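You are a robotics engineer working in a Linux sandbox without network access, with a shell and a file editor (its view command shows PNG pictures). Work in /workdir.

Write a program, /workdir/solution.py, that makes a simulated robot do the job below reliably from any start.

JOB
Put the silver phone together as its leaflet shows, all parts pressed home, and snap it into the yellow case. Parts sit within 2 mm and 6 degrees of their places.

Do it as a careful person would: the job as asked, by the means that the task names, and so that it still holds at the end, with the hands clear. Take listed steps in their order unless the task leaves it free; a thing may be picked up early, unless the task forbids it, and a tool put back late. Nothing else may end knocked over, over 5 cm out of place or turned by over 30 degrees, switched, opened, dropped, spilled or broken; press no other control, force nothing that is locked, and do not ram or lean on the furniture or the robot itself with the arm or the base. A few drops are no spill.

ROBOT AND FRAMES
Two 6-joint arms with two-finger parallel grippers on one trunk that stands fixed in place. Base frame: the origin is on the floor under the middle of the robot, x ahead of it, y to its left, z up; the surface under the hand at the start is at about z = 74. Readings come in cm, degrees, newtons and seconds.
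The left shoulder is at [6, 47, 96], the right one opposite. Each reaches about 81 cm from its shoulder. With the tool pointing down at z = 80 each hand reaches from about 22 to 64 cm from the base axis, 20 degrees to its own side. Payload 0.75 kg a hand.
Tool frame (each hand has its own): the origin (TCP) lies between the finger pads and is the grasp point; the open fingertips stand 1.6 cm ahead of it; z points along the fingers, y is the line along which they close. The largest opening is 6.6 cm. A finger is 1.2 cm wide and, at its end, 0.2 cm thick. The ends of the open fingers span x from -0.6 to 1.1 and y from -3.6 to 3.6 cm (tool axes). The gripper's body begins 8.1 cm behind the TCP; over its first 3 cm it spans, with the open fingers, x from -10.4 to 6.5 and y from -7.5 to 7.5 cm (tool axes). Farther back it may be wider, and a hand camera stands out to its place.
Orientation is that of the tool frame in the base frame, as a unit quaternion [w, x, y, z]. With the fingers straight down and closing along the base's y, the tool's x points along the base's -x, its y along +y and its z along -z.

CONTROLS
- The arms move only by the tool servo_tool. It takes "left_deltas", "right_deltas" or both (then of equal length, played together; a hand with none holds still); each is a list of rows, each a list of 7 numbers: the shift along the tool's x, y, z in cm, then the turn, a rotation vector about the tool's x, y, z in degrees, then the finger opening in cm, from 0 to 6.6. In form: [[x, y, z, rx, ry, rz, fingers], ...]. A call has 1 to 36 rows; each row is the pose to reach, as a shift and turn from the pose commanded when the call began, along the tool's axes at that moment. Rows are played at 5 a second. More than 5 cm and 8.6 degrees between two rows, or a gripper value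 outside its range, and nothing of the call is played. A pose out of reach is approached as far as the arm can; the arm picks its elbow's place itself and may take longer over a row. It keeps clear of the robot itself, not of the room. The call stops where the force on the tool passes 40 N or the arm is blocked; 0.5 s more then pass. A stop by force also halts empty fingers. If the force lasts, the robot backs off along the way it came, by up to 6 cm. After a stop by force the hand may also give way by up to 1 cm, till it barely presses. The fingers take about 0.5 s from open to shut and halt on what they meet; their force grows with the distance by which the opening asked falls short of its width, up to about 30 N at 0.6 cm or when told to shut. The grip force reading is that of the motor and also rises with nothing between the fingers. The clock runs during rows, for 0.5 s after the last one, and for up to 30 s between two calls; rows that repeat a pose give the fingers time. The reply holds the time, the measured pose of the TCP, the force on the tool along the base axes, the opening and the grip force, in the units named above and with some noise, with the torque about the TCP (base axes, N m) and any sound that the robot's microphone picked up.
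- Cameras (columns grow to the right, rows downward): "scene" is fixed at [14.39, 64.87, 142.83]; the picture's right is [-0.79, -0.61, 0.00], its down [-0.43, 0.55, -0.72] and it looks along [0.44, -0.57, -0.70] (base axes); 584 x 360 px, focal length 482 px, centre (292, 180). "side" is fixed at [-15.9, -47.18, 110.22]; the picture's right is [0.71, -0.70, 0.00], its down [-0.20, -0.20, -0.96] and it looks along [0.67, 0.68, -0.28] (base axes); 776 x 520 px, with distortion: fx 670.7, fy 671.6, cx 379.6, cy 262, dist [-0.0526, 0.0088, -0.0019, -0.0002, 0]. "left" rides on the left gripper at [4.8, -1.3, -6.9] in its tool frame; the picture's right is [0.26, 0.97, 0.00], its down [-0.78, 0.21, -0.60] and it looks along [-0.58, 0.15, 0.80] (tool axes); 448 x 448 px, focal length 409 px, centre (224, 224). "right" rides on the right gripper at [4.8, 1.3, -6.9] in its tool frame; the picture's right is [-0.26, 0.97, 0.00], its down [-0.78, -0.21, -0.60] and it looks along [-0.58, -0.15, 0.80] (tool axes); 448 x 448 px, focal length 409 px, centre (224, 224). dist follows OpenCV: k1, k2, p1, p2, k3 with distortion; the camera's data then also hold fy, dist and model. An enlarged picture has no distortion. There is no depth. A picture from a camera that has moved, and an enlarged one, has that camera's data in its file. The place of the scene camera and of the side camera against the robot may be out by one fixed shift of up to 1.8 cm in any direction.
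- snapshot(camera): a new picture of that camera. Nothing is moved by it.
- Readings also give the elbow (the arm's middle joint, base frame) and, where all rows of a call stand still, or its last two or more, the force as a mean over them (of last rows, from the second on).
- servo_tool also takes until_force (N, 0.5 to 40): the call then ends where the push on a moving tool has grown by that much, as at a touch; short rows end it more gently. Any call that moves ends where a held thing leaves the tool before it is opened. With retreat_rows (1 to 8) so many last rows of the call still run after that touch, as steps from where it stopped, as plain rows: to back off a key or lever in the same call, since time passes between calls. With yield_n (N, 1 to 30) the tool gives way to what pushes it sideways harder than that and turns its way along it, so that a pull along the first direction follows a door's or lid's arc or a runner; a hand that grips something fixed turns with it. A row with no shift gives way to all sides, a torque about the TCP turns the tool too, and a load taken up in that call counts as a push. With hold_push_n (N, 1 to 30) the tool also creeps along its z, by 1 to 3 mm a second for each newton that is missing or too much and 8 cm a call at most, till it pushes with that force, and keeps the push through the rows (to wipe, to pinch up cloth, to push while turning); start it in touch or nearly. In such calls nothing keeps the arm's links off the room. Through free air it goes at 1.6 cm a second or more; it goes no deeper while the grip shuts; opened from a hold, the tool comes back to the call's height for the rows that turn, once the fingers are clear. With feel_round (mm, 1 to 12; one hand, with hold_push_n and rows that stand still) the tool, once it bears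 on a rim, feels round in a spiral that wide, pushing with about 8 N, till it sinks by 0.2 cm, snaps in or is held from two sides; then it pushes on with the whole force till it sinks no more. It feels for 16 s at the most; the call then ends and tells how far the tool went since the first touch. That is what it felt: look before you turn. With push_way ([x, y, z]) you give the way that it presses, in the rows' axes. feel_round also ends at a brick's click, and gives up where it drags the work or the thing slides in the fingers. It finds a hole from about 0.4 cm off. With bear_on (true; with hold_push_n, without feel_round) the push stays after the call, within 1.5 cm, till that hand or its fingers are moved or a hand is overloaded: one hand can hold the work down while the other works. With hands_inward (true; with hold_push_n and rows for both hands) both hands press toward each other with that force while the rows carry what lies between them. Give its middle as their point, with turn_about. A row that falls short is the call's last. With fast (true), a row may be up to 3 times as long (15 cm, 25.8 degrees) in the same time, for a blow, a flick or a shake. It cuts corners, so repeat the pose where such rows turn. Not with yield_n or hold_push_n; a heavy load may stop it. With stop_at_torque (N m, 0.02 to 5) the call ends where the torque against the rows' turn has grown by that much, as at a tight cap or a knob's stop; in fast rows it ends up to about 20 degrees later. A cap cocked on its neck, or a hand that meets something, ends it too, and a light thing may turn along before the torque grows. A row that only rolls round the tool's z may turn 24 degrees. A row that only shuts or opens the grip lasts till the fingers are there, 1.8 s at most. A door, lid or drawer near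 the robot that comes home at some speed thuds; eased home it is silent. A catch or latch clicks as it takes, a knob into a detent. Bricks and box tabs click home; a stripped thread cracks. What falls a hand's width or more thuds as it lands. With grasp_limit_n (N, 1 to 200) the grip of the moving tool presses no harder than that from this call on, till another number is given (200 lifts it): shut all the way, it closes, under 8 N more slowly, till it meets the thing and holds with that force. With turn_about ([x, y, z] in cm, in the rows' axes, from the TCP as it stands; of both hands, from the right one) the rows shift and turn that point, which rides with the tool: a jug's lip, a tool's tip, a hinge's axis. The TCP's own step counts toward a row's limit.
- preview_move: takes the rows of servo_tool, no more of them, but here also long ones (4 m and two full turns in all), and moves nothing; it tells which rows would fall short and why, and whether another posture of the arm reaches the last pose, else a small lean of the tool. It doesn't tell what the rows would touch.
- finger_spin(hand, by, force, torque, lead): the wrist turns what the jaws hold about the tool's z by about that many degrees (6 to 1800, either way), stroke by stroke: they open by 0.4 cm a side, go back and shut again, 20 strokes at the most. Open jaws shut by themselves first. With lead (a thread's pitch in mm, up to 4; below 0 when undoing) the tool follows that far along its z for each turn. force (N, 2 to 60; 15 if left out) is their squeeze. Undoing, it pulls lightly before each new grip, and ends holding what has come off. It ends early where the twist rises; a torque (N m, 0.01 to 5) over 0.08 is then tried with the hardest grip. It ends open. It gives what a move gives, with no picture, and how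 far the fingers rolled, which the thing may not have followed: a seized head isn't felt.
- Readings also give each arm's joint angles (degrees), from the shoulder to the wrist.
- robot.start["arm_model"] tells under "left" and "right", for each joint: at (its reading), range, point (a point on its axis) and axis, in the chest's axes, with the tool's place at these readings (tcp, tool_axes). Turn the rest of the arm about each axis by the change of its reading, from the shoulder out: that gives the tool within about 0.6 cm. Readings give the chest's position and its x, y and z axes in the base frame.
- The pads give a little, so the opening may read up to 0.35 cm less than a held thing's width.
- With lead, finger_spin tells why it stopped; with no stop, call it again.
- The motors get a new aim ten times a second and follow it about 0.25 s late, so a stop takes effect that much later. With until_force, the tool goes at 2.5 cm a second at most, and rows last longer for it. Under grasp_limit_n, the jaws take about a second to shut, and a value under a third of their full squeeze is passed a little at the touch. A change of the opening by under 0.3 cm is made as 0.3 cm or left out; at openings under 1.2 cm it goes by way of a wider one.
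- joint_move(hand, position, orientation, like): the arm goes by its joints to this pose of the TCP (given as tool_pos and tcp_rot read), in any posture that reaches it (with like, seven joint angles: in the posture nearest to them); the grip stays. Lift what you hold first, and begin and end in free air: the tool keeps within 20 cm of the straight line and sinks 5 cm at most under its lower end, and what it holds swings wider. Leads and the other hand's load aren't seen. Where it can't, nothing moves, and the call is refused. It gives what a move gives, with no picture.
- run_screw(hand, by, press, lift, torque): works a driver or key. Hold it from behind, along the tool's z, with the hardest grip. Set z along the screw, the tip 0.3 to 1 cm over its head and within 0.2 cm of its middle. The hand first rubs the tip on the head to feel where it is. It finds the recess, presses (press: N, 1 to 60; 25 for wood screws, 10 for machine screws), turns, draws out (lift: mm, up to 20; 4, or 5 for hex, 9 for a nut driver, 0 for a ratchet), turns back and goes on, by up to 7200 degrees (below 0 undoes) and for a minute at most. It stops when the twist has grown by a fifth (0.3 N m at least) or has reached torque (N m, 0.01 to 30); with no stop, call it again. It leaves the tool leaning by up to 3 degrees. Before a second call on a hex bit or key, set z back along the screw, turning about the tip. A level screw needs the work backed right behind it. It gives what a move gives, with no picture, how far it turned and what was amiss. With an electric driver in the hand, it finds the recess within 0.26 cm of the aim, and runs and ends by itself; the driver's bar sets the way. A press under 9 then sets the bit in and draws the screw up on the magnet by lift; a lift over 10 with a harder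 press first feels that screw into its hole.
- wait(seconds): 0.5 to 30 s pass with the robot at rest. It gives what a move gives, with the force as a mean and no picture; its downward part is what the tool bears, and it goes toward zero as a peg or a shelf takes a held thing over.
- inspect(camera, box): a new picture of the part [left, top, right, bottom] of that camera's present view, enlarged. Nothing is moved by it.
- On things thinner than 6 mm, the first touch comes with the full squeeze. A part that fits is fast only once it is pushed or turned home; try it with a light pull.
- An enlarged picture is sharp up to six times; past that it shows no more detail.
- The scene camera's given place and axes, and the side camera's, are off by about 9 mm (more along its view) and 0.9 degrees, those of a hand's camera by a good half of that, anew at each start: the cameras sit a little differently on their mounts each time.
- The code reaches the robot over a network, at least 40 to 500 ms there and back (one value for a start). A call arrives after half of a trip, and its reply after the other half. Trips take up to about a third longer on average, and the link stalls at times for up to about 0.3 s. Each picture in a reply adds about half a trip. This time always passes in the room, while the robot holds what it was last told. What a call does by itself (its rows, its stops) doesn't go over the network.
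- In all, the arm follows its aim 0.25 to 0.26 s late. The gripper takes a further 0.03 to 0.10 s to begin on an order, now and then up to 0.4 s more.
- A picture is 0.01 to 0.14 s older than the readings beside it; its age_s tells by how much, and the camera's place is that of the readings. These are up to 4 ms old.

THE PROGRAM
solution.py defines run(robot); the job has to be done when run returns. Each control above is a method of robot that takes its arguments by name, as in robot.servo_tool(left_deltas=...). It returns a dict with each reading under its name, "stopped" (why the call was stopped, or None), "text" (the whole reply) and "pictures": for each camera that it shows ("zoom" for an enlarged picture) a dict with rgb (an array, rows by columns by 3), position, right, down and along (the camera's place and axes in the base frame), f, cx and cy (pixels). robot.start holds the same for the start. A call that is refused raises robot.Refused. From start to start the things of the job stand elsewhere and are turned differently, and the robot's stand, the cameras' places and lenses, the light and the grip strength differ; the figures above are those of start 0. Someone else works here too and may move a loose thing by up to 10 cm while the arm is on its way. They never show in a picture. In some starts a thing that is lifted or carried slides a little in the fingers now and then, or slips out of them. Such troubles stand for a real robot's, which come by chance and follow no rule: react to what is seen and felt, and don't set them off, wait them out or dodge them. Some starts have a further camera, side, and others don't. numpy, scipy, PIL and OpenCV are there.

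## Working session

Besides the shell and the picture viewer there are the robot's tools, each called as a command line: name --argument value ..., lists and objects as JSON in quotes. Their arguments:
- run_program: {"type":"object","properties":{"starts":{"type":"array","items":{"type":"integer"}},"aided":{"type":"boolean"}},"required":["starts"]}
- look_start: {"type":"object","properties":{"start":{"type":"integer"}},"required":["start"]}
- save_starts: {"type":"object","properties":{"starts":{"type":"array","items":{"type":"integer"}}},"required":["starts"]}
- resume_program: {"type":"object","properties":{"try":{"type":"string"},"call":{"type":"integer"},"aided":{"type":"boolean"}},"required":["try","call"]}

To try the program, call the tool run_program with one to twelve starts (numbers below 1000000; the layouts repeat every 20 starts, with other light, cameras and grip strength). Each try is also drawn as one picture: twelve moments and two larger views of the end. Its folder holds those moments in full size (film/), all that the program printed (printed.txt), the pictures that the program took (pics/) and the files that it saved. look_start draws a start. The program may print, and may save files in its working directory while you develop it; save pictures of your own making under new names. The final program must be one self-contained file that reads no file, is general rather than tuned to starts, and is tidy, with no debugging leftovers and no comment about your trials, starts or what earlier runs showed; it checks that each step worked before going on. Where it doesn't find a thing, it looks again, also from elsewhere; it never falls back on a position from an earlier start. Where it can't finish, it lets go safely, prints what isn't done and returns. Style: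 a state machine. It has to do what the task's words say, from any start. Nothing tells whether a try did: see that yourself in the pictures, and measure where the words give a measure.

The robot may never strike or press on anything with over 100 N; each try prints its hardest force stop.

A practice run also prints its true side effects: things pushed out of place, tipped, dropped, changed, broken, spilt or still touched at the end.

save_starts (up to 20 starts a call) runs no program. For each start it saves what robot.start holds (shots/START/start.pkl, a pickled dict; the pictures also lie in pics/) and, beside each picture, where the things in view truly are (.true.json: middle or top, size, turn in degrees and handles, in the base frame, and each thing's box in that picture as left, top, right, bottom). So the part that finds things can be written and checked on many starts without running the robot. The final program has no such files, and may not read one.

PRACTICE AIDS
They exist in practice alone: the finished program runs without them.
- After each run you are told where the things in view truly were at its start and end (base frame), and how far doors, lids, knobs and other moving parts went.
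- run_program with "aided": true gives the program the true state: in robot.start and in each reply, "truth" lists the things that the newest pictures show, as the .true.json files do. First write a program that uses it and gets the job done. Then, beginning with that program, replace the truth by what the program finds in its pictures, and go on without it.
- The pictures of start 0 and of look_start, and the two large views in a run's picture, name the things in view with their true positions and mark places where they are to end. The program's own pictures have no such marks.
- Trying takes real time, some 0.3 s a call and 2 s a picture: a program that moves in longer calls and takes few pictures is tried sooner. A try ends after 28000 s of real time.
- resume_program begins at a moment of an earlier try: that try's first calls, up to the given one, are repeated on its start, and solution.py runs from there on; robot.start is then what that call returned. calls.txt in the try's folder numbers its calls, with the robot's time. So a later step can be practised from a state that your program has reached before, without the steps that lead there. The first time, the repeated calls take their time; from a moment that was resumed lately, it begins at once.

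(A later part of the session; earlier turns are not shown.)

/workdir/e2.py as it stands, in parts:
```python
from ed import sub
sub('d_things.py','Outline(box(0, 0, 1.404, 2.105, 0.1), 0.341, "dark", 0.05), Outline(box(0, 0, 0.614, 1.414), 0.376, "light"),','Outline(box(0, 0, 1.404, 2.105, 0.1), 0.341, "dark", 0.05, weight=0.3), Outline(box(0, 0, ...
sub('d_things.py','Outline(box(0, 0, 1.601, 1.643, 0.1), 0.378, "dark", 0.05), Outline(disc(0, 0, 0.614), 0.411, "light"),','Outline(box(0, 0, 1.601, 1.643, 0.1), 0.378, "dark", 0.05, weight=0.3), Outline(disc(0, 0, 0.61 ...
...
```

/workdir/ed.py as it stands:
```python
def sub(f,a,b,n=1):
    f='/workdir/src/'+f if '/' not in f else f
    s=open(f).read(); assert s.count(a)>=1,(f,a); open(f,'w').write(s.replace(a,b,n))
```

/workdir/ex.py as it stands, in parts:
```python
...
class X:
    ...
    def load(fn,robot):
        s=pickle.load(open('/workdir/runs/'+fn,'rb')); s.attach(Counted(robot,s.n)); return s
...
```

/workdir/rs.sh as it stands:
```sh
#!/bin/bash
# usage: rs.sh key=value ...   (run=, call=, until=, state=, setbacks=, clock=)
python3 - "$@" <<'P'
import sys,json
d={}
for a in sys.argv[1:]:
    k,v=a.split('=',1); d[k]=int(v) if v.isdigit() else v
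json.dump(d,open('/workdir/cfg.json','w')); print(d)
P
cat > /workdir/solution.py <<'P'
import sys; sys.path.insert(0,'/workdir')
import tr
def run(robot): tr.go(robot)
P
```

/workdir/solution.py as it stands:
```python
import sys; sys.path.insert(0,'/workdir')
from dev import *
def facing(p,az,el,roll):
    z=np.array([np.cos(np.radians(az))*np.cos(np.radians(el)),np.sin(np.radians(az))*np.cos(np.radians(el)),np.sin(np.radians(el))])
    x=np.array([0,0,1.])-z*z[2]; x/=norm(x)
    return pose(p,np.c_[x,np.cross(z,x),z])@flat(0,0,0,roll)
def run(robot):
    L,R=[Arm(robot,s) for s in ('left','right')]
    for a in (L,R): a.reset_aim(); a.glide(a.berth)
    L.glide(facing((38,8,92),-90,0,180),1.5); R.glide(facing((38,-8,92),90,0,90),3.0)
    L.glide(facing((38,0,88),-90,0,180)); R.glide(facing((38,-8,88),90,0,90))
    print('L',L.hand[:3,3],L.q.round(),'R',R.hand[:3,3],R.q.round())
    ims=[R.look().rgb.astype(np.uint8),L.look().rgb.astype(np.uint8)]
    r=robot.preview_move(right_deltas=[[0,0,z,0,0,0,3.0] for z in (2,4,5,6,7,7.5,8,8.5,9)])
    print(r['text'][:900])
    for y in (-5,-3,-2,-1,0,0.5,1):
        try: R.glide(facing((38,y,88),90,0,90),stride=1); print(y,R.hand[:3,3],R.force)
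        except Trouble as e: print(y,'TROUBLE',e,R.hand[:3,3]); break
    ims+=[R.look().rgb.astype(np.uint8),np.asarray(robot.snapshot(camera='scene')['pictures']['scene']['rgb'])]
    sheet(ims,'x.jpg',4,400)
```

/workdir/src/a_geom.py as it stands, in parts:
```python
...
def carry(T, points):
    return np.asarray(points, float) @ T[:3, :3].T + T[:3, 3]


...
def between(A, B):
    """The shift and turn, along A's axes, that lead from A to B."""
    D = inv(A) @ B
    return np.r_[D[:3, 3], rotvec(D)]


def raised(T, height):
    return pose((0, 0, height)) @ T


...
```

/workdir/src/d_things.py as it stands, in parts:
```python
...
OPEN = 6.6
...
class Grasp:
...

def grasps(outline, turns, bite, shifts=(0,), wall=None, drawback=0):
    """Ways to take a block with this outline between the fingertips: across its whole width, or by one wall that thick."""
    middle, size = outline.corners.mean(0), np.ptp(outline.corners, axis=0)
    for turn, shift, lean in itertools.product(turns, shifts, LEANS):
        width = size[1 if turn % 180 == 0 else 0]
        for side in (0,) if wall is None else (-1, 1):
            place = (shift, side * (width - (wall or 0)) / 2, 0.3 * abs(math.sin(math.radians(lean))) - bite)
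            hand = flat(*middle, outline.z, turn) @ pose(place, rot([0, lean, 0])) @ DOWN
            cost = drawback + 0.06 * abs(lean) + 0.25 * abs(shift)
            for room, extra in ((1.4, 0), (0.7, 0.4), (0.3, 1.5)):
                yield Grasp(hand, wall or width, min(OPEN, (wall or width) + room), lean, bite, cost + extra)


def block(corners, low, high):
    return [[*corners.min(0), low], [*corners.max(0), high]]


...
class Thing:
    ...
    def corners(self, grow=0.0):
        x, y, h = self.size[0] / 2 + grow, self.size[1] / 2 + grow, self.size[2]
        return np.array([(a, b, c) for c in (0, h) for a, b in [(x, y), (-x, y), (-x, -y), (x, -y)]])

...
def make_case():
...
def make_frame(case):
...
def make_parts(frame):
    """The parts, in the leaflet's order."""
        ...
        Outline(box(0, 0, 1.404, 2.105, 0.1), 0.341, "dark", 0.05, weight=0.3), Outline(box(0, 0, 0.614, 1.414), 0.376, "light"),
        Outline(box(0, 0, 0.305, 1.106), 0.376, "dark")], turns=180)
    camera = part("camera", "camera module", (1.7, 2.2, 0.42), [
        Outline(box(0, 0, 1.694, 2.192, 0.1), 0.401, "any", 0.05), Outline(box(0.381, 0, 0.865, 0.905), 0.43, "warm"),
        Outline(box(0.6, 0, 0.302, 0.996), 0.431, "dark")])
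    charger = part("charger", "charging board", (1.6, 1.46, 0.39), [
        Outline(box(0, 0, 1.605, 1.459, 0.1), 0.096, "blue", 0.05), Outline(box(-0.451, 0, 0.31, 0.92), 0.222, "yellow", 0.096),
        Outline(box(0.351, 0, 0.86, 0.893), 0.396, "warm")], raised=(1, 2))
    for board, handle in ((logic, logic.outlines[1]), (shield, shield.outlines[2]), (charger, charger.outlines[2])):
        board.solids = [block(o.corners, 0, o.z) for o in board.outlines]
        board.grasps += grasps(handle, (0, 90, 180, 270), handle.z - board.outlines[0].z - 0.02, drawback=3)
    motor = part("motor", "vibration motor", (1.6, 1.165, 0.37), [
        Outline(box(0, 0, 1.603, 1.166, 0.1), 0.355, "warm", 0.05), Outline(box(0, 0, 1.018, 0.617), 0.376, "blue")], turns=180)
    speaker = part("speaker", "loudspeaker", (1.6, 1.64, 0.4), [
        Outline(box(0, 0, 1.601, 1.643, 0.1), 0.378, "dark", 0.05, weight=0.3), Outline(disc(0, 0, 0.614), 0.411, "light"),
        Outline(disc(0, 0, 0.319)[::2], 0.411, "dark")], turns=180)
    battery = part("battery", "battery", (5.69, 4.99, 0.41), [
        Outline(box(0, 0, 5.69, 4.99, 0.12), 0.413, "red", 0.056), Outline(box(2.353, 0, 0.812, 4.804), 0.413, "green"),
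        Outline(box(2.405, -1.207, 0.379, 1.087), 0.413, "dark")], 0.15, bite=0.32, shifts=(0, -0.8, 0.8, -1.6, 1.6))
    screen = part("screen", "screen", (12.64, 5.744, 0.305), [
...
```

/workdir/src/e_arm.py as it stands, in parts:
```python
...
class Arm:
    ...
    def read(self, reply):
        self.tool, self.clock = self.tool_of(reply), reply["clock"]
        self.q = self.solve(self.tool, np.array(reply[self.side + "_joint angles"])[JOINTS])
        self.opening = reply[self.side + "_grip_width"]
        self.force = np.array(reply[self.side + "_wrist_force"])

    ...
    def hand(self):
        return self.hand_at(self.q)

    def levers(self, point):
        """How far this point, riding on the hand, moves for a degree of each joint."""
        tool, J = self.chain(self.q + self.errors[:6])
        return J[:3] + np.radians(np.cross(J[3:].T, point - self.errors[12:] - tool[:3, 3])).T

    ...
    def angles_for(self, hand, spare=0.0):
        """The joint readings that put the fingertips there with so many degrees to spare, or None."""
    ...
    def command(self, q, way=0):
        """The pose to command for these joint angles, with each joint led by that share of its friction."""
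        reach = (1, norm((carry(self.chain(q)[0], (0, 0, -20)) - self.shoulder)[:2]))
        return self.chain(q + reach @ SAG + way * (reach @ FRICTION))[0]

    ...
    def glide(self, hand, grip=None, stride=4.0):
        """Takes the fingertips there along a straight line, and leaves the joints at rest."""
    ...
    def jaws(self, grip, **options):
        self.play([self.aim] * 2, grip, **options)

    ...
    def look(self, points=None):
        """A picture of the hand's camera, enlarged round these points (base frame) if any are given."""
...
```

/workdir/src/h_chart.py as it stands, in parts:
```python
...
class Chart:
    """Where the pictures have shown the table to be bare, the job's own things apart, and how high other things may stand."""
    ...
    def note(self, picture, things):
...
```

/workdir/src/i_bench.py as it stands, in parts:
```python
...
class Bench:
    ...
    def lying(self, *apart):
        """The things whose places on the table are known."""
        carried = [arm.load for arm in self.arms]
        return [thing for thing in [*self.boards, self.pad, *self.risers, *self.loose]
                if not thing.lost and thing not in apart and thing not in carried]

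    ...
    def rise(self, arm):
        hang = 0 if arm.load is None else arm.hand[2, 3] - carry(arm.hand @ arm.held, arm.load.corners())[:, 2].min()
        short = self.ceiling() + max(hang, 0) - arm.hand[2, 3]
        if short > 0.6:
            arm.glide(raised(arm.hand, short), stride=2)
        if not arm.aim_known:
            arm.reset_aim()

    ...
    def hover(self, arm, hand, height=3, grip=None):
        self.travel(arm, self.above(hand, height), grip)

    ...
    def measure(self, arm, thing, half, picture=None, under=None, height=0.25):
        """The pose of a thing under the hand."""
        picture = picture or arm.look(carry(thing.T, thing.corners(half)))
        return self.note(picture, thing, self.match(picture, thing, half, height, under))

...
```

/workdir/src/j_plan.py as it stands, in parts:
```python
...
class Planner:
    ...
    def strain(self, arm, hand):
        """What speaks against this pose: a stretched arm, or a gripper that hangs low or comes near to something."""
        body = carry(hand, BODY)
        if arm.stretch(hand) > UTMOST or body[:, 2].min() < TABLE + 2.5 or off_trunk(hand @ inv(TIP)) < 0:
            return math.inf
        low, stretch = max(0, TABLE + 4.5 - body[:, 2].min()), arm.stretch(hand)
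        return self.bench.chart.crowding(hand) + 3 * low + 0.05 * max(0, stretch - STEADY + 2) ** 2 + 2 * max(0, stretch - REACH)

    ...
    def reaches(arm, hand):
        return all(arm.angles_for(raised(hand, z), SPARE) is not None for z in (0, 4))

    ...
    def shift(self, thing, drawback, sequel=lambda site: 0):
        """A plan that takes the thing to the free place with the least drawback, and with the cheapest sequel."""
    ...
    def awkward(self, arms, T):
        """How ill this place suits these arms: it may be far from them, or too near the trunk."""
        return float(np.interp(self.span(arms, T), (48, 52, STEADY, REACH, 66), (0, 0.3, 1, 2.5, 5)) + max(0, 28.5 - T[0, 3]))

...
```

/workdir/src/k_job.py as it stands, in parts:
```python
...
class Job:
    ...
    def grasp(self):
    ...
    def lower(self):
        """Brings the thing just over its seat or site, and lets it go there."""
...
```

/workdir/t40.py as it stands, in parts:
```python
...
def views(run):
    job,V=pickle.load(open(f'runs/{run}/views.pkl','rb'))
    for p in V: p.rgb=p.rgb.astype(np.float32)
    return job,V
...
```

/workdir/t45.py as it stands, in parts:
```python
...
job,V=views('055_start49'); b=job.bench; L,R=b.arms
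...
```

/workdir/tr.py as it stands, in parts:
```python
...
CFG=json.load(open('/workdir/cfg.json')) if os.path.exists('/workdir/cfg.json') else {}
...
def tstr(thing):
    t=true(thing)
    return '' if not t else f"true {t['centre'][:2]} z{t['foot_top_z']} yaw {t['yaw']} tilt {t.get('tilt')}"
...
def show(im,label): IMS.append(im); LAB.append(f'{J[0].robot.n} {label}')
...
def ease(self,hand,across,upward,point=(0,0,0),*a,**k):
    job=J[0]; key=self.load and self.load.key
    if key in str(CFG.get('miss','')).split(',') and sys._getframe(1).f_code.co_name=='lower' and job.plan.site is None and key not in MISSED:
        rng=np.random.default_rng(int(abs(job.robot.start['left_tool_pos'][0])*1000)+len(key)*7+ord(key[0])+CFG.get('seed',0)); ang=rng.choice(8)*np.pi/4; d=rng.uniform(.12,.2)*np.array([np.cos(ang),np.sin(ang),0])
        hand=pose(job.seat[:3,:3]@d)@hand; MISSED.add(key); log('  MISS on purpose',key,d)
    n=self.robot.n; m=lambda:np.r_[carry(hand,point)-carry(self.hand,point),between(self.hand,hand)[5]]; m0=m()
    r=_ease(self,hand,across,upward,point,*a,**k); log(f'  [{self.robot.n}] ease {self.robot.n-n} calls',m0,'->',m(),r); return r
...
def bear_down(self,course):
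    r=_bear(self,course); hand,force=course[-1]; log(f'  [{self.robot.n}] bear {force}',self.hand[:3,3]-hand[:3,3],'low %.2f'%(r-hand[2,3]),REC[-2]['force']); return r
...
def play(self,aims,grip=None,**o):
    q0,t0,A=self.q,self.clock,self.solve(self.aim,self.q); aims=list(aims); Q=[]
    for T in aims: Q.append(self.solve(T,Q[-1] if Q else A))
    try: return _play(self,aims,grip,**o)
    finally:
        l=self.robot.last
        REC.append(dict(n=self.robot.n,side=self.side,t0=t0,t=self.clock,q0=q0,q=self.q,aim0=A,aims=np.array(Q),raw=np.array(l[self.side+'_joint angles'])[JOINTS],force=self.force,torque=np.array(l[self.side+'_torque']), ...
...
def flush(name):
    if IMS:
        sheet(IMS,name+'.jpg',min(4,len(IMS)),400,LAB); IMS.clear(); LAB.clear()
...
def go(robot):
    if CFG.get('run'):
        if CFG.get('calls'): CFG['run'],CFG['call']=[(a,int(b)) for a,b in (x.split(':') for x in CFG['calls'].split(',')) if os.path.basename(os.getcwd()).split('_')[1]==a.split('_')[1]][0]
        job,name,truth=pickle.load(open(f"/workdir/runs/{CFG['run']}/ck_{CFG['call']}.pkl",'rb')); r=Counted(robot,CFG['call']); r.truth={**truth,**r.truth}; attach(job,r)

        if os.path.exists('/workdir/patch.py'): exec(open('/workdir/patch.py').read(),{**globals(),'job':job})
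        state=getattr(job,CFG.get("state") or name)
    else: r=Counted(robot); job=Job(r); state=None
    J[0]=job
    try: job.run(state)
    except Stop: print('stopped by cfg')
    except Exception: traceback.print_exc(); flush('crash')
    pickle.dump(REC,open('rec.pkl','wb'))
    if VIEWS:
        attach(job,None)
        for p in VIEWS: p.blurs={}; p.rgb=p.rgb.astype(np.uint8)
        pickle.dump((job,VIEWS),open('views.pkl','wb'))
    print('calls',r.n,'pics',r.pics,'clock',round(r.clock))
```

```bash
cd /workdir && python3 - <<'E'
from ed import sub
sub('d_things.py','def grasps(outline, turns, bite, shifts=(0,), wall=None, drawback=0):','def grasps(outline, turns, bite, shifts=(0,), wall=None, drawback=0, rooms=(1.4, 0.7, 0.3)):')
sub('d_things.py','''            for room, extra in ((1.4, 0), (0.7, 0.4), (0.3, 1.5)):
                yield Grasp(hand, wall or width, min(OPEN, (wall or width) + room), lean, bite, cost + extra)
''','''            for room in rooms:
                yield Grasp(hand, wall or width, min(OPEN, (wall or width) + room), lean, bite, cost + 0.55 / room - 0.39)
''')
sub('d_things.py','''    for board, handle in ((logic, logic.outlines[1]), (shield, shield.outlines[2]), (charger, charger.outlines[2])):
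        board.solids = [block(o.corners, 0, o.z) for o in board.outlines]
        board.grasps += grasps(handle, (0, 90, 180, 270), handle.z - board.outlines[0].z - 0.02, drawback=3)
''','''    for board in (logic, charger):
        board.solids = [block(o.corners, 0, o.z) for o in board.outlines]
    logic.grasps += grasps(logic.outlines[1], (90, 270), 0.18, drawback=3)
    charger.grasps += grasps(charger.outlines[2], (0, 180), 0.28, drawback=2, rooms=(0.3,))
''')
E
cat > patch.py <<'E'
import pickle as _p
def _chart():
    _,V=_p.load(open(f"/workdir/runs/{CFG['run']}/views.pkl",'rb')); b=job.bench; b.chart=Chart()
    for x in V: x.rgb=x.rgb.astype(np.float32)
    for x in V[:8]: b.chart.note(x,b.boards)
    for x in V[8:]+V[:8]: b.chart.note(x,b.lying())
_chart()
def experiment():
    b,p=job.bench,job.planner; t=b.parts[1]
    c=make_case(); f=make_frame(c); n=make_parts(f)[1]; t.grasps,t.solids=n.grasps,n.solids
    job.plan=p.shift(t,lambda s:p.awkward(b.arms,s)+0.05*abs(s[1,3]-20)); job.arm=arm=job.plan.arm
    job.grasp(); job.lower()
    for force,limit,lean in ((0,10,0),(6,10,0),(14,10,0),(6,4,0),(6,30,0),(6,10,25)):
        g=min([g for g in t.grasps if g.lean in(lean,-lean) and g.opening-g.width>1 and p.reaches(arm,t.T@g.hand)],key=lambda g:g.cost+p.strain(arm,t.T@g.hand))
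        rel=raised(g.hand,-carry(g.hand,[(.5,0,0),(-.5,0,0)])[:,2].min())
        b.hover(arm,t.T@rel,3,OPEN); T=b.measure(arm,t,2)
        arm.glide(raised(T@rel,.8),g.width+.6,1.2); T=b.measure(arm,t,.6,height=.12); hand=T@rel
        arm.ease(raised(hand,.3),.06,.1); arm.ease(hand,.1,.04)
        q=arm.angles_for(hand); lead=np.degrees(arm.levers(hand[:3,3]).T@(0,0,-force))/STIFFNESS
        try:
            if force: arm.play([arm.command(q+s*lead,np.clip((q+s*lead-arm.q)/.4,-1,1)) for s in (.3,.6,1,1)])
            d=between(hand,arm.hand)
            arm.jaws(0,grasp_limit_n=limit); arm.jaws(0); o=arm.opening; im=arm.look(carry(T,t.corners(.8))); show(im.rgb.astype(np.uint8),f'{force} {limit}')
            arm.glide(raised(hand,.5),stride=.2); o2=arm.opening; arm.glide(raised(hand,2),stride=.5); o3=arm.opening
            im=arm.look(carry(raised(T,2),t.corners(.8))); show(im.rgb.astype(np.uint8),'up')
            print('force',force,'limit',limit,'lean',g.lean,'width %.2f'%g.width,d,'opening',o,o2,o3,tstr(t))
            arm.glide(raised(hand,.1),stride=.5)
        except Trouble as e: print('force',force,'limit',limit,'lean',g.lean,d,'opening',arm.opening,str(e)[:70])
        arm.jaws(g.width+.6); b.rise(arm)
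    flush('x')
job.experiment=experiment
E
ls runs/055_start45/ck_*; ./rs.sh run=055_start45 call=64 state=experiment
```

```text
runs/055_start45/ck_0.pkl
runs/055_start45/ck_64.pkl
{'run': '055_start45', 'call': 64, 'state': 'experiment'}
```

resume_program --try "055_start45" --call 64 --aided true

```text
start 45: the program ran to its end; ended at 96 s after 0 calls; force stops 0; side effects: none; picture: runs/057_start45/film.png
truly, at the start (base frame, cm): yellow phone case middle [56.6, -5.9, 74.4], turned -89.0 degrees; earpiece speaker middle [46.4, 24.8, 75.5], turned -7.0 degrees; square loudspeaker middle [48.2, -24.3, 75.5], turned -120.0 degrees; vibration motor middle [46.5, -29.5, 75.5], turned -28.0 degrees; silver phone frame middle [43.5, -5.2, 74.3], turned -110.0 degrees; green logic board middle [53.1, 13.4, 75.4], turned -97.0 degrees; steel shield lid middle [55.2, 18.7, 75.4], turned -83.0 degrees; camera module middle [55.4, 23.7, 75.5], turned -106.0 degrees; blue charging board middle [50.0, -19.1, 75.5], turned -100.0 degrees; slim red battery middle [36.1, 11.1, 74.2], turned -158.0 degrees; black touch screen middle [56.3, -26.9, 75.4], turned -111.0 degrees; square parts board middle [53.0, -25.8, 74.6], turned -108.0 degrees; square parts board middle [49.9, 18.9, 74.6], turned -97.0 degrees; blue silicone pad middle [47.0, -63.8, 75.4], turned -88.0 degrees; open red phone middle [55.2, -63.8, 75.6], turned -93.0 degrees; long parts board middle [59.3, -63.8, 74.6], turned -90.0 degrees
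truly, at the end (base frame, cm): yellow phone case middle [56.6, -5.9, 74.4], turned -89.0 degrees; earpiece speaker middle [46.4, 24.8, 75.5], turned -7.0 degrees; square loudspeaker middle [48.2, -24.3, 75.5], turned -120.0 degrees; vibration motor middle [46.5, -29.5, 75.5], turned -28.0 degrees; silver phone frame middle [43.5, -5.2, 74.3], turned -110.0 degrees; green logic board middle [53.1, 13.4, 75.4], turned -97.0 degrees; steel shield lid middle [55.2, 18.7, 75.4], turned -83.0 degrees; camera module middle [55.4, 23.7, 75.5], turned -106.0 degrees; blue charging board middle [50.0, -19.1, 75.5], turned -100.0 degrees; slim red battery middle [36.1, 11.1, 74.2], turned -158.0 degrees; black touch screen middle [56.3, -26.9, 75.4], turned -111.0 degrees; green lead middle [40.9, 45.5, 74.2]; square parts board middle [53.0, -25.8, 74.6], turned -108.0 degrees; square parts board middle [49.9, 18.9, 74.6], turned -97.0 degrees; green plug middle [52.2, 42.1, 74.5], turned -90.0 degrees; green plug middle [52.2, 48.9, 74.5], turned -90.0 degrees
Traceback (most recent call last):
  File "/workdir/src/k_job.py", line 29, in run
    state = state()
  File "<string>", line 12, in experiment
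  File "/workdir/tr.py", line 110, in g
    pickle.dump((self,name,r.truth),open(f'ck_{r.n}.pkl','wb')) if r.n!=getattr(r,'saved',-1) else None
    ~~~~~~~~~~~^^^^^^^^^^^^^^^^^^^^^^^^^^^^^^^^^^^^^^^^^^^^^^^^
_pickle.PicklingError: Can't pickle <function experiment at 0x7fbbe0fb1300>: attribute lookup experiment on tr failed

During handling of the above exception, another exception occurred:

Traceback (most recent call last):
  File "/workdir/tr.py", line 134, in go
    try: job.run(state)
         ~~~~~~~^^^^^^^
  File "/workdir/src/k_job.py", line 30, in run
    except (Trouble, self.robot.Refused) as trouble:
                     ^^^^^^^^^^^^^^^^^^
AttributeError: 'NoneType' object has no attribute 'Refused'
calls 64 pics 0 clock 96
```

```bash
cd /workdir && sed -i 's/^    b,p=job.bench,job.planner; t=b.parts\[1\]/    del job.experiment; b,p=job.bench,job.planner; t=b.parts[1]/' patch.py
```

```text
(no output)
```

resume_program --try "055_start45" --call 64 --aided true

```text
start 45: the program ran to its end; ended at 273 s after 126 calls; force stops 1, the hardest at 40 N; side effects: none; picture: runs/058_start45/film.png
truly, at the start (base frame, cm): yellow phone case middle [56.6, -5.9, 74.4], turned -89.0 degrees; earpiece speaker middle [46.4, 24.8, 75.5], turned -7.0 degrees; square loudspeaker middle [48.2, -24.3, 75.5], turned -120.0 degrees; vibration motor middle [46.5, -29.5, 75.5], turned -28.0 degrees; silver phone frame middle [43.5, -5.2, 74.3], turned -110.0 degrees; green logic board middle [53.1, 13.4, 75.4], turned -97.0 degrees; steel shield lid middle [55.2, 18.7, 75.4], turned -83.0 degrees; camera module middle [55.4, 23.7, 75.5], turned -106.0 degrees; blue charging board middle [50.0, -19.1, 75.5], turned -100.0 degrees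; slim red battery middle [36.1, 11.1, 74.2], turned -158.0 degrees; black touch screen middle [56.3, -26.9, 75.4], turned -111.0 degrees; square parts board middle [53.0, -25.8, 74.6], turned -108.0 degrees; square parts board middle [49.9, 18.9, 74.6], turned -97.0 degrees; blue silicone pad middle [47.0, -63.8, 75.4], turned -88.0 degrees; open red phone middle [55.2, -63.8, 75.6], turned -93.0 degrees; long parts board middle [59.3, -63.8, 74.6], turned -90.0 degrees
truly, at the end (base frame, cm): yellow phone case middle [56.6, -5.9, 74.4], turned -89.0 degrees; earpiece speaker middle [46.4, 24.8, 75.5], turned -7.0 degrees; square loudspeaker middle [48.2, -24.3, 75.5], turned -120.0 degrees; vibration motor middle [46.5, -29.5, 75.5], turned -28.0 degrees; silver phone frame middle [43.5, -5.2, 74.3], turned -110.0 degrees; green logic board middle [53.1, 13.4, 75.4], turned -97.0 degrees; steel shield lid middle [37.5, 19.8, 74.1], turned -86.0 degrees; camera module middle [55.4, 23.7, 75.5], turned -106.0 degrees; blue charging board middle [50.0, -19.1, 75.5], turned -100.0 degrees; slim red battery middle [36.1, 11.1, 74.2], turned -158.0 degrees; black touch screen middle [56.3, -26.9, 75.4], turned -111.0 degrees; square parts board middle [49.9, 18.9, 74.6], turned -97.0 degrees; green lead middle [40.9, 45.5, 74.2]; green plug middle [52.2, 42.1, 74.5], turned -90.0 degrees; green plug middle [52.2, 48.9, 74.5], turned -90.0 degrees; square parts board middle [53.0, -25.8, 74.6], turned -108.0 degrees
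force 0 limit 10 lean 0 [ 0.03 -0.05 -0.   -0.23 -0.42  0.04] opening 0.57 stopped in row 3 (left hand): the force on the tool passed its limit a
force 6 limit 10 lean 0 [ 0.04  0.01 -0.04 -0.15  0.04 -0.19] opening 0.0 stopped in row 4 (left hand): the held thing left the tool; the comman
force 14 limit 10 lean 0 width 1.67 [ 0.06 -0.08  0.02  0.05  0.03 -0.01] opening 2.34 0.15 0.0 true [37.7, 19.8] z[74.0, 74.1] yaw -86.0 tilt 0
force 6 limit 4 lean 0 width 1.67 [ 0.03 -0.03 -0.    0.01  0.2   0.1 ] opening 2.16 0.0 0.0 true [37.5, 19.8] z[74.0, 74.1] yaw -86.0 tilt 0
force 6 limit 30 lean 0 [ 0.03 -0.06 -0.    0.22  0.19  0.09] opening 0.0 stopped in row 4 (left hand): the held thing left the tool; the comman
Traceback (most recent call last):
  File "/workdir/tr.py", line 134, in go
    try: job.run(state)
         ~~~~~~~^^^^^^^
  File "/workdir/src/k_job.py", line 29, in run
    state = state()
  File "<string>", line 14, in experiment
ValueError: min() iterable argument is empty
calls 190 pics 23 clock 273
```

```bash
cd /workdir && grep -n "stopped\|heard" runs/058_start45/log.txt | cut -c1-160; python3 - <<'E'
import pickle,numpy as np
np.set_printoptions(precision=2,suppress=True)
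R=pickle.load(open('/workdir/runs/058_start45/rec.pkl','rb'))
for r in R:
    if 108<=r['n']<=135: print(r['n'],r['who'],round(r['t']-r['t0'],1),r['tool'][:3,3],r['force'])
E
```

```text
16:  [109] stopped: stopped in row 3 (left hand): the force on the tool passed its limit at 40 N (the readings are from after the stop); the commanded pose is n
21:  [129] stopped: stopped in row 4 (left hand): the held thing left the tool; the commanded pose is now the measured one
34:  [187] stopped: stopped in row 4 (left hand): the held thing left the tool; the commanded pose is now the measured one
109 glide 1.5 [37.68 19.57 75.8 ] [0.9 0.  0.6]
110 jaws 1.2 [37.73 19.54 75.81] [ 1.5 -1.6  0.1]
111 glide 1.7 [37.99 19.37 79.94] [ 1.3 -1.  -0.6]
113 glide 1.6 [37.79 19.56 79.46] [ 1.  -0.3 -1.3]
115 glide 2.1 [37.9  19.46 76.52] [ 0.  -0.5 -0.3]
117 ease 1.7 [37.72 19.62 76.03] [-0.2 -0.8 -1. ]
118 ease 1.5 [37.73 19.52 75.95] [-2.6  2.2 -0.6]
119 ease 1.5 [37.84 19.6  75.77] [-1.5  2.1 -1.5]
120 ease 1.4 [37.64 19.51 75.82] [-0.3 -1.3 -0.9]
121 ease 1.5 [37.91 19.45 75.83] [ 3.7 -2.9 -2.3]
122 ease 1.5 [37.74 19.5  75.81] [-3.   1.4 -0.4]
123 ease 1.4 [37.85 19.5  75.67] [-1.   1.9 -1.6]
124 ease 1.5 [37.7  19.55 75.55] [-3.9  2.7 -0.8]
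125 experiment 1.5 [37.79 19.55 75.58] [-2.   2.5 13.7]
126 jaws 1.8 [37.72 19.47 75.55] [-2.6  2.  11.4]
127 jaws 1.1 [37.76 19.51 75.55] [-1.7  0.  12.4]
129 glide 2.1 [37.79 19.45 76.06] [ 2.8 -2.6  0.3]
130 jaws 1.3 [37.77 19.43 76.06] [-0.9  0.2 -0.2]
131 glide 1.7 [38.1  19.16 79.95] [ 2.3 -1.7 -1.2]
133 glide 1.5 [37.91 19.52 79.55] [-2.5  1.3 -0.4]
135 glide 2.0 [37.76 19.47 76.42] [ 1.4  0.  -0.3]
```

```bash
cd /workdir && ls runs/058_start45/ck_*; grep -n "LOWER\|see shield" runs/058_start45/log.txt | cut -c1-60 | head -8; python3 - <<'E'
s=open('/workdir/patch.py').read()
s=s[:s.index('    for force,limit')]+'''    for force,short,lean in ((3,.12,0),(3,.25,0),(0,.12,0),(3,.12,22),(3,.2,0),(3,.08,0),(3,.3,22)):
        g=min([g for g in t.grasps if g.lean in(lean,-lean) and g.opening-g.width>1 and p.reaches(arm,t.T@g.hand)],key=lambda g:g.cost+p.strain(arm,t.T@g.hand))
        rel=raised(g.hand,-carry(g.hand,[(.5,0,0),(-.5,0,0)])[:,2].min())
        b.hover(arm,t.T@rel,3,OPEN); T=b.measure(arm,t,2)
        arm.glide(raised(T@rel,.8),g.width+.4,1.2); T=b.measure(arm,t,.6,height=.12); hand=T@rel
        arm.ease(raised(hand,.3),.06,.1); arm.ease(hand,.1,.04); O=[]
        try:
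            if force: arm.bear_down([(hand,force*s) for s in (.5,1)])
            d=between(hand,arm.hand)
            arm.jaws(g.width-short,grasp_limit_n=200); arm.jaws(g.width-short); O+=[arm.opening]; im=arm.look(carry(T,t.corners(.8))); show(im.rgb.astype(np.uint8),f'{force} {short}')
            for z in (.3,.7,2):
                arm.glide(raised(hand,z),stride=.3); O+=[(round(arm.hand[2,3]-hand[2,3],2),arm.opening)]
            arm.jaws(arm.grip);arm.jaws(arm.grip)
            im=arm.look(carry(raised(T,2),t.corners(.8))); show(im.rgb.astype(np.uint8),'up')
            print('force',force,'short',short,'lean',g.lean,'width %.2f'%g.width,d[:3],O,arm.opening,tstr(t))
            arm.glide(raised(hand,.2),stride=.5)
        except Trouble as e: print('force',force,'short',short,'lean',g.lean,d[:3],O,'opening',arm.opening,str(e)[:70])
        arm.jaws(g.width+.6); b.rise(arm)
    flush('x')
job.experiment=experiment
'''
open('/workdir/patch.py','w').write(s)
E
```

```text
runs/058_start45/ck_64.pkl
runs/058_start45/ck_82.pkl
2:  [67] see shield s0.82 v1.00 (55.07,18.16,75.36) yaw -82.
3:  [69] see shield s0.88 v1.00 (55.08,18.20,75.30) yaw -82.
8:[82] t=122 LOWER logic
11:  [92] see shield s0.83 v1.00 (37.59,19.57,73.90) yaw -83
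12:  [94] see shield s0.82 v1.00 (37.48,19.58,74.09) yaw -83
13:  [96] see shield s0.92 v1.00 (37.50,19.61,74.02) yaw -83
17:  [114] see shield s0.85 v1.00 (37.64,19.59,74.04) yaw -8
18:  [116] see shield s0.90 v1.00 (37.64,19.59,74.00) yaw -8
```

resume_program --try "055_start45" --call 64 --aided true

```text
start 45: the program ran to its end; ended at 325 s after 172 calls; force stops 0; side effects: none; picture: runs/059_start45/film.png
truly, at the start (base frame, cm): yellow phone case middle [56.6, -5.9, 74.4], turned -89.0 degrees; earpiece speaker middle [46.4, 24.8, 75.5], turned -7.0 degrees; square loudspeaker middle [48.2, -24.3, 75.5], turned -120.0 degrees; vibration motor middle [46.5, -29.5, 75.5], turned -28.0 degrees; silver phone frame middle [43.5, -5.2, 74.3], turned -110.0 degrees; green logic board middle [53.1, 13.4, 75.4], turned -97.0 degrees; steel shield lid middle [55.2, 18.7, 75.4], turned -83.0 degrees; camera module middle [55.4, 23.7, 75.5], turned -106.0 degrees; blue charging board middle [50.0, -19.1, 75.5], turned -100.0 degrees; slim red battery middle [36.1, 11.1, 74.2], turned -158.0 degrees; black touch screen middle [56.3, -26.9, 75.4], turned -111.0 degrees; square parts board middle [53.0, -25.8, 74.6], turned -108.0 degrees; square parts board middle [49.9, 18.9, 74.6], turned -97.0 degrees; blue silicone pad middle [47.0, -63.8, 75.4], turned -88.0 degrees; open red phone middle [55.2, -63.8, 75.6], turned -93.0 degrees; long parts board middle [59.3, -63.8, 74.6], turned -90.0 degrees
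truly, at the end (base frame, cm): yellow phone case middle [56.6, -5.9, 74.4], turned -89.0 degrees; earpiece speaker middle [46.4, 24.8, 75.5], turned -7.0 degrees; square loudspeaker middle [48.2, -24.3, 75.5], turned -120.0 degrees; vibration motor middle [46.5, -29.5, 75.5], turned -28.0 degrees; silver phone frame middle [43.5, -5.2, 74.3], turned -110.0 degrees; green logic board middle [53.1, 13.4, 75.4], turned -97.0 degrees; steel shield lid middle [38.2, 19.9, 74.1], turned -78.0 degrees; camera module middle [55.4, 23.7, 75.5], turned -106.0 degrees; blue charging board middle [50.0, -19.1, 75.5], turned -100.0 degrees; slim red battery middle [36.1, 11.1, 74.2], turned -158.0 degrees; black touch screen middle [56.3, -26.9, 75.4], turned -111.0 degrees; square parts board middle [49.9, 18.9, 74.6], turned -97.0 degrees; green lead middle [40.9, 45.5, 74.2]; green plug middle [52.2, 42.1, 74.5], turned -90.0 degrees; green plug middle [52.2, 48.9, 74.5], turned -90.0 degrees; square parts board middle [53.0, -25.8, 74.6], turned -108.0 degrees
force 3 short 0.12 lean 0 [ 0.02 -0.01  0.02] [1.65] opening 1.44 stopped in row 3 (left hand): the held thing left the tool; the comman
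force 3 short 0.25 lean 0 [0.   0.05 0.  ] [1.62] opening 1.53 stopped in row 3 (left hand): the held thing left the tool; the comman
force 0 short 0.12 lean 0 [-0.04 -0.02 -0.01] [] opening 1.41 stopped in row 1 (left hand): the held thing left the tool; the comman
force 3 short 0.12 lean 22 [ 0.08 -0.06 -0.04] [1.68] opening 1.53 stopped in row 3 (left hand): the held thing left the tool; the comman
force 3 short 0.2 lean 0 [ 0.01 -0.06  0.01] [1.65] opening 1.35 stopped in row 3 (left hand): the held thing left the tool; the comman
force 3 short 0.08 lean 0 [-0.01 -0.01 -0.04] [] opening 1.53 stopped in row 2 (left hand): the held thing left the tool; the comman
force 3 short 0.3 lean 22 [ 0.08 -0.06 -0.  ] [1.62] opening 1.44 stopped in row 3 (left hand): the held thing left the tool; the comman
calls 236 pics 25 clock 325
```

```bash
cd /workdir && wc -l src/*.py && cat rs.sh build.sh
```

```text
   70 src/a_geom.py
  274 src/b_vision.py
   61 src/c_fingers.py
  192 src/d_things.py
  247 src/e_arm.py
   61 src/f_map.py
   45 src/g_find.py
   67 src/h_chart.py
  329 src/i_bench.py
  175 src/j_plan.py
  317 src/k_job.py
 1838 total
#!/bin/bash
# usage: rs.sh key=value ...   (run=, call=, until=, state=, setbacks=, clock=)
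python3 - "$@" <<'P'
import sys,json
d={}
for a in sys.argv[1:]:
    k,v=a.split('=',1); d[k]=int(v) if v.isdigit() else v
json.dump(d,open('/workdir/cfg.json','w')); print(d)
P
cat > /workdir/solution.py <<'P'
import sys; sys.path.insert(0,'/workdir')
import tr
def run(robot): tr.go(robot)
P
#!/bin/bash
cd /workdir && cat src/*.py > solution.py && python3 -c "import ast;ast.parse(open('solution.py').read())" && wc solution.py
```

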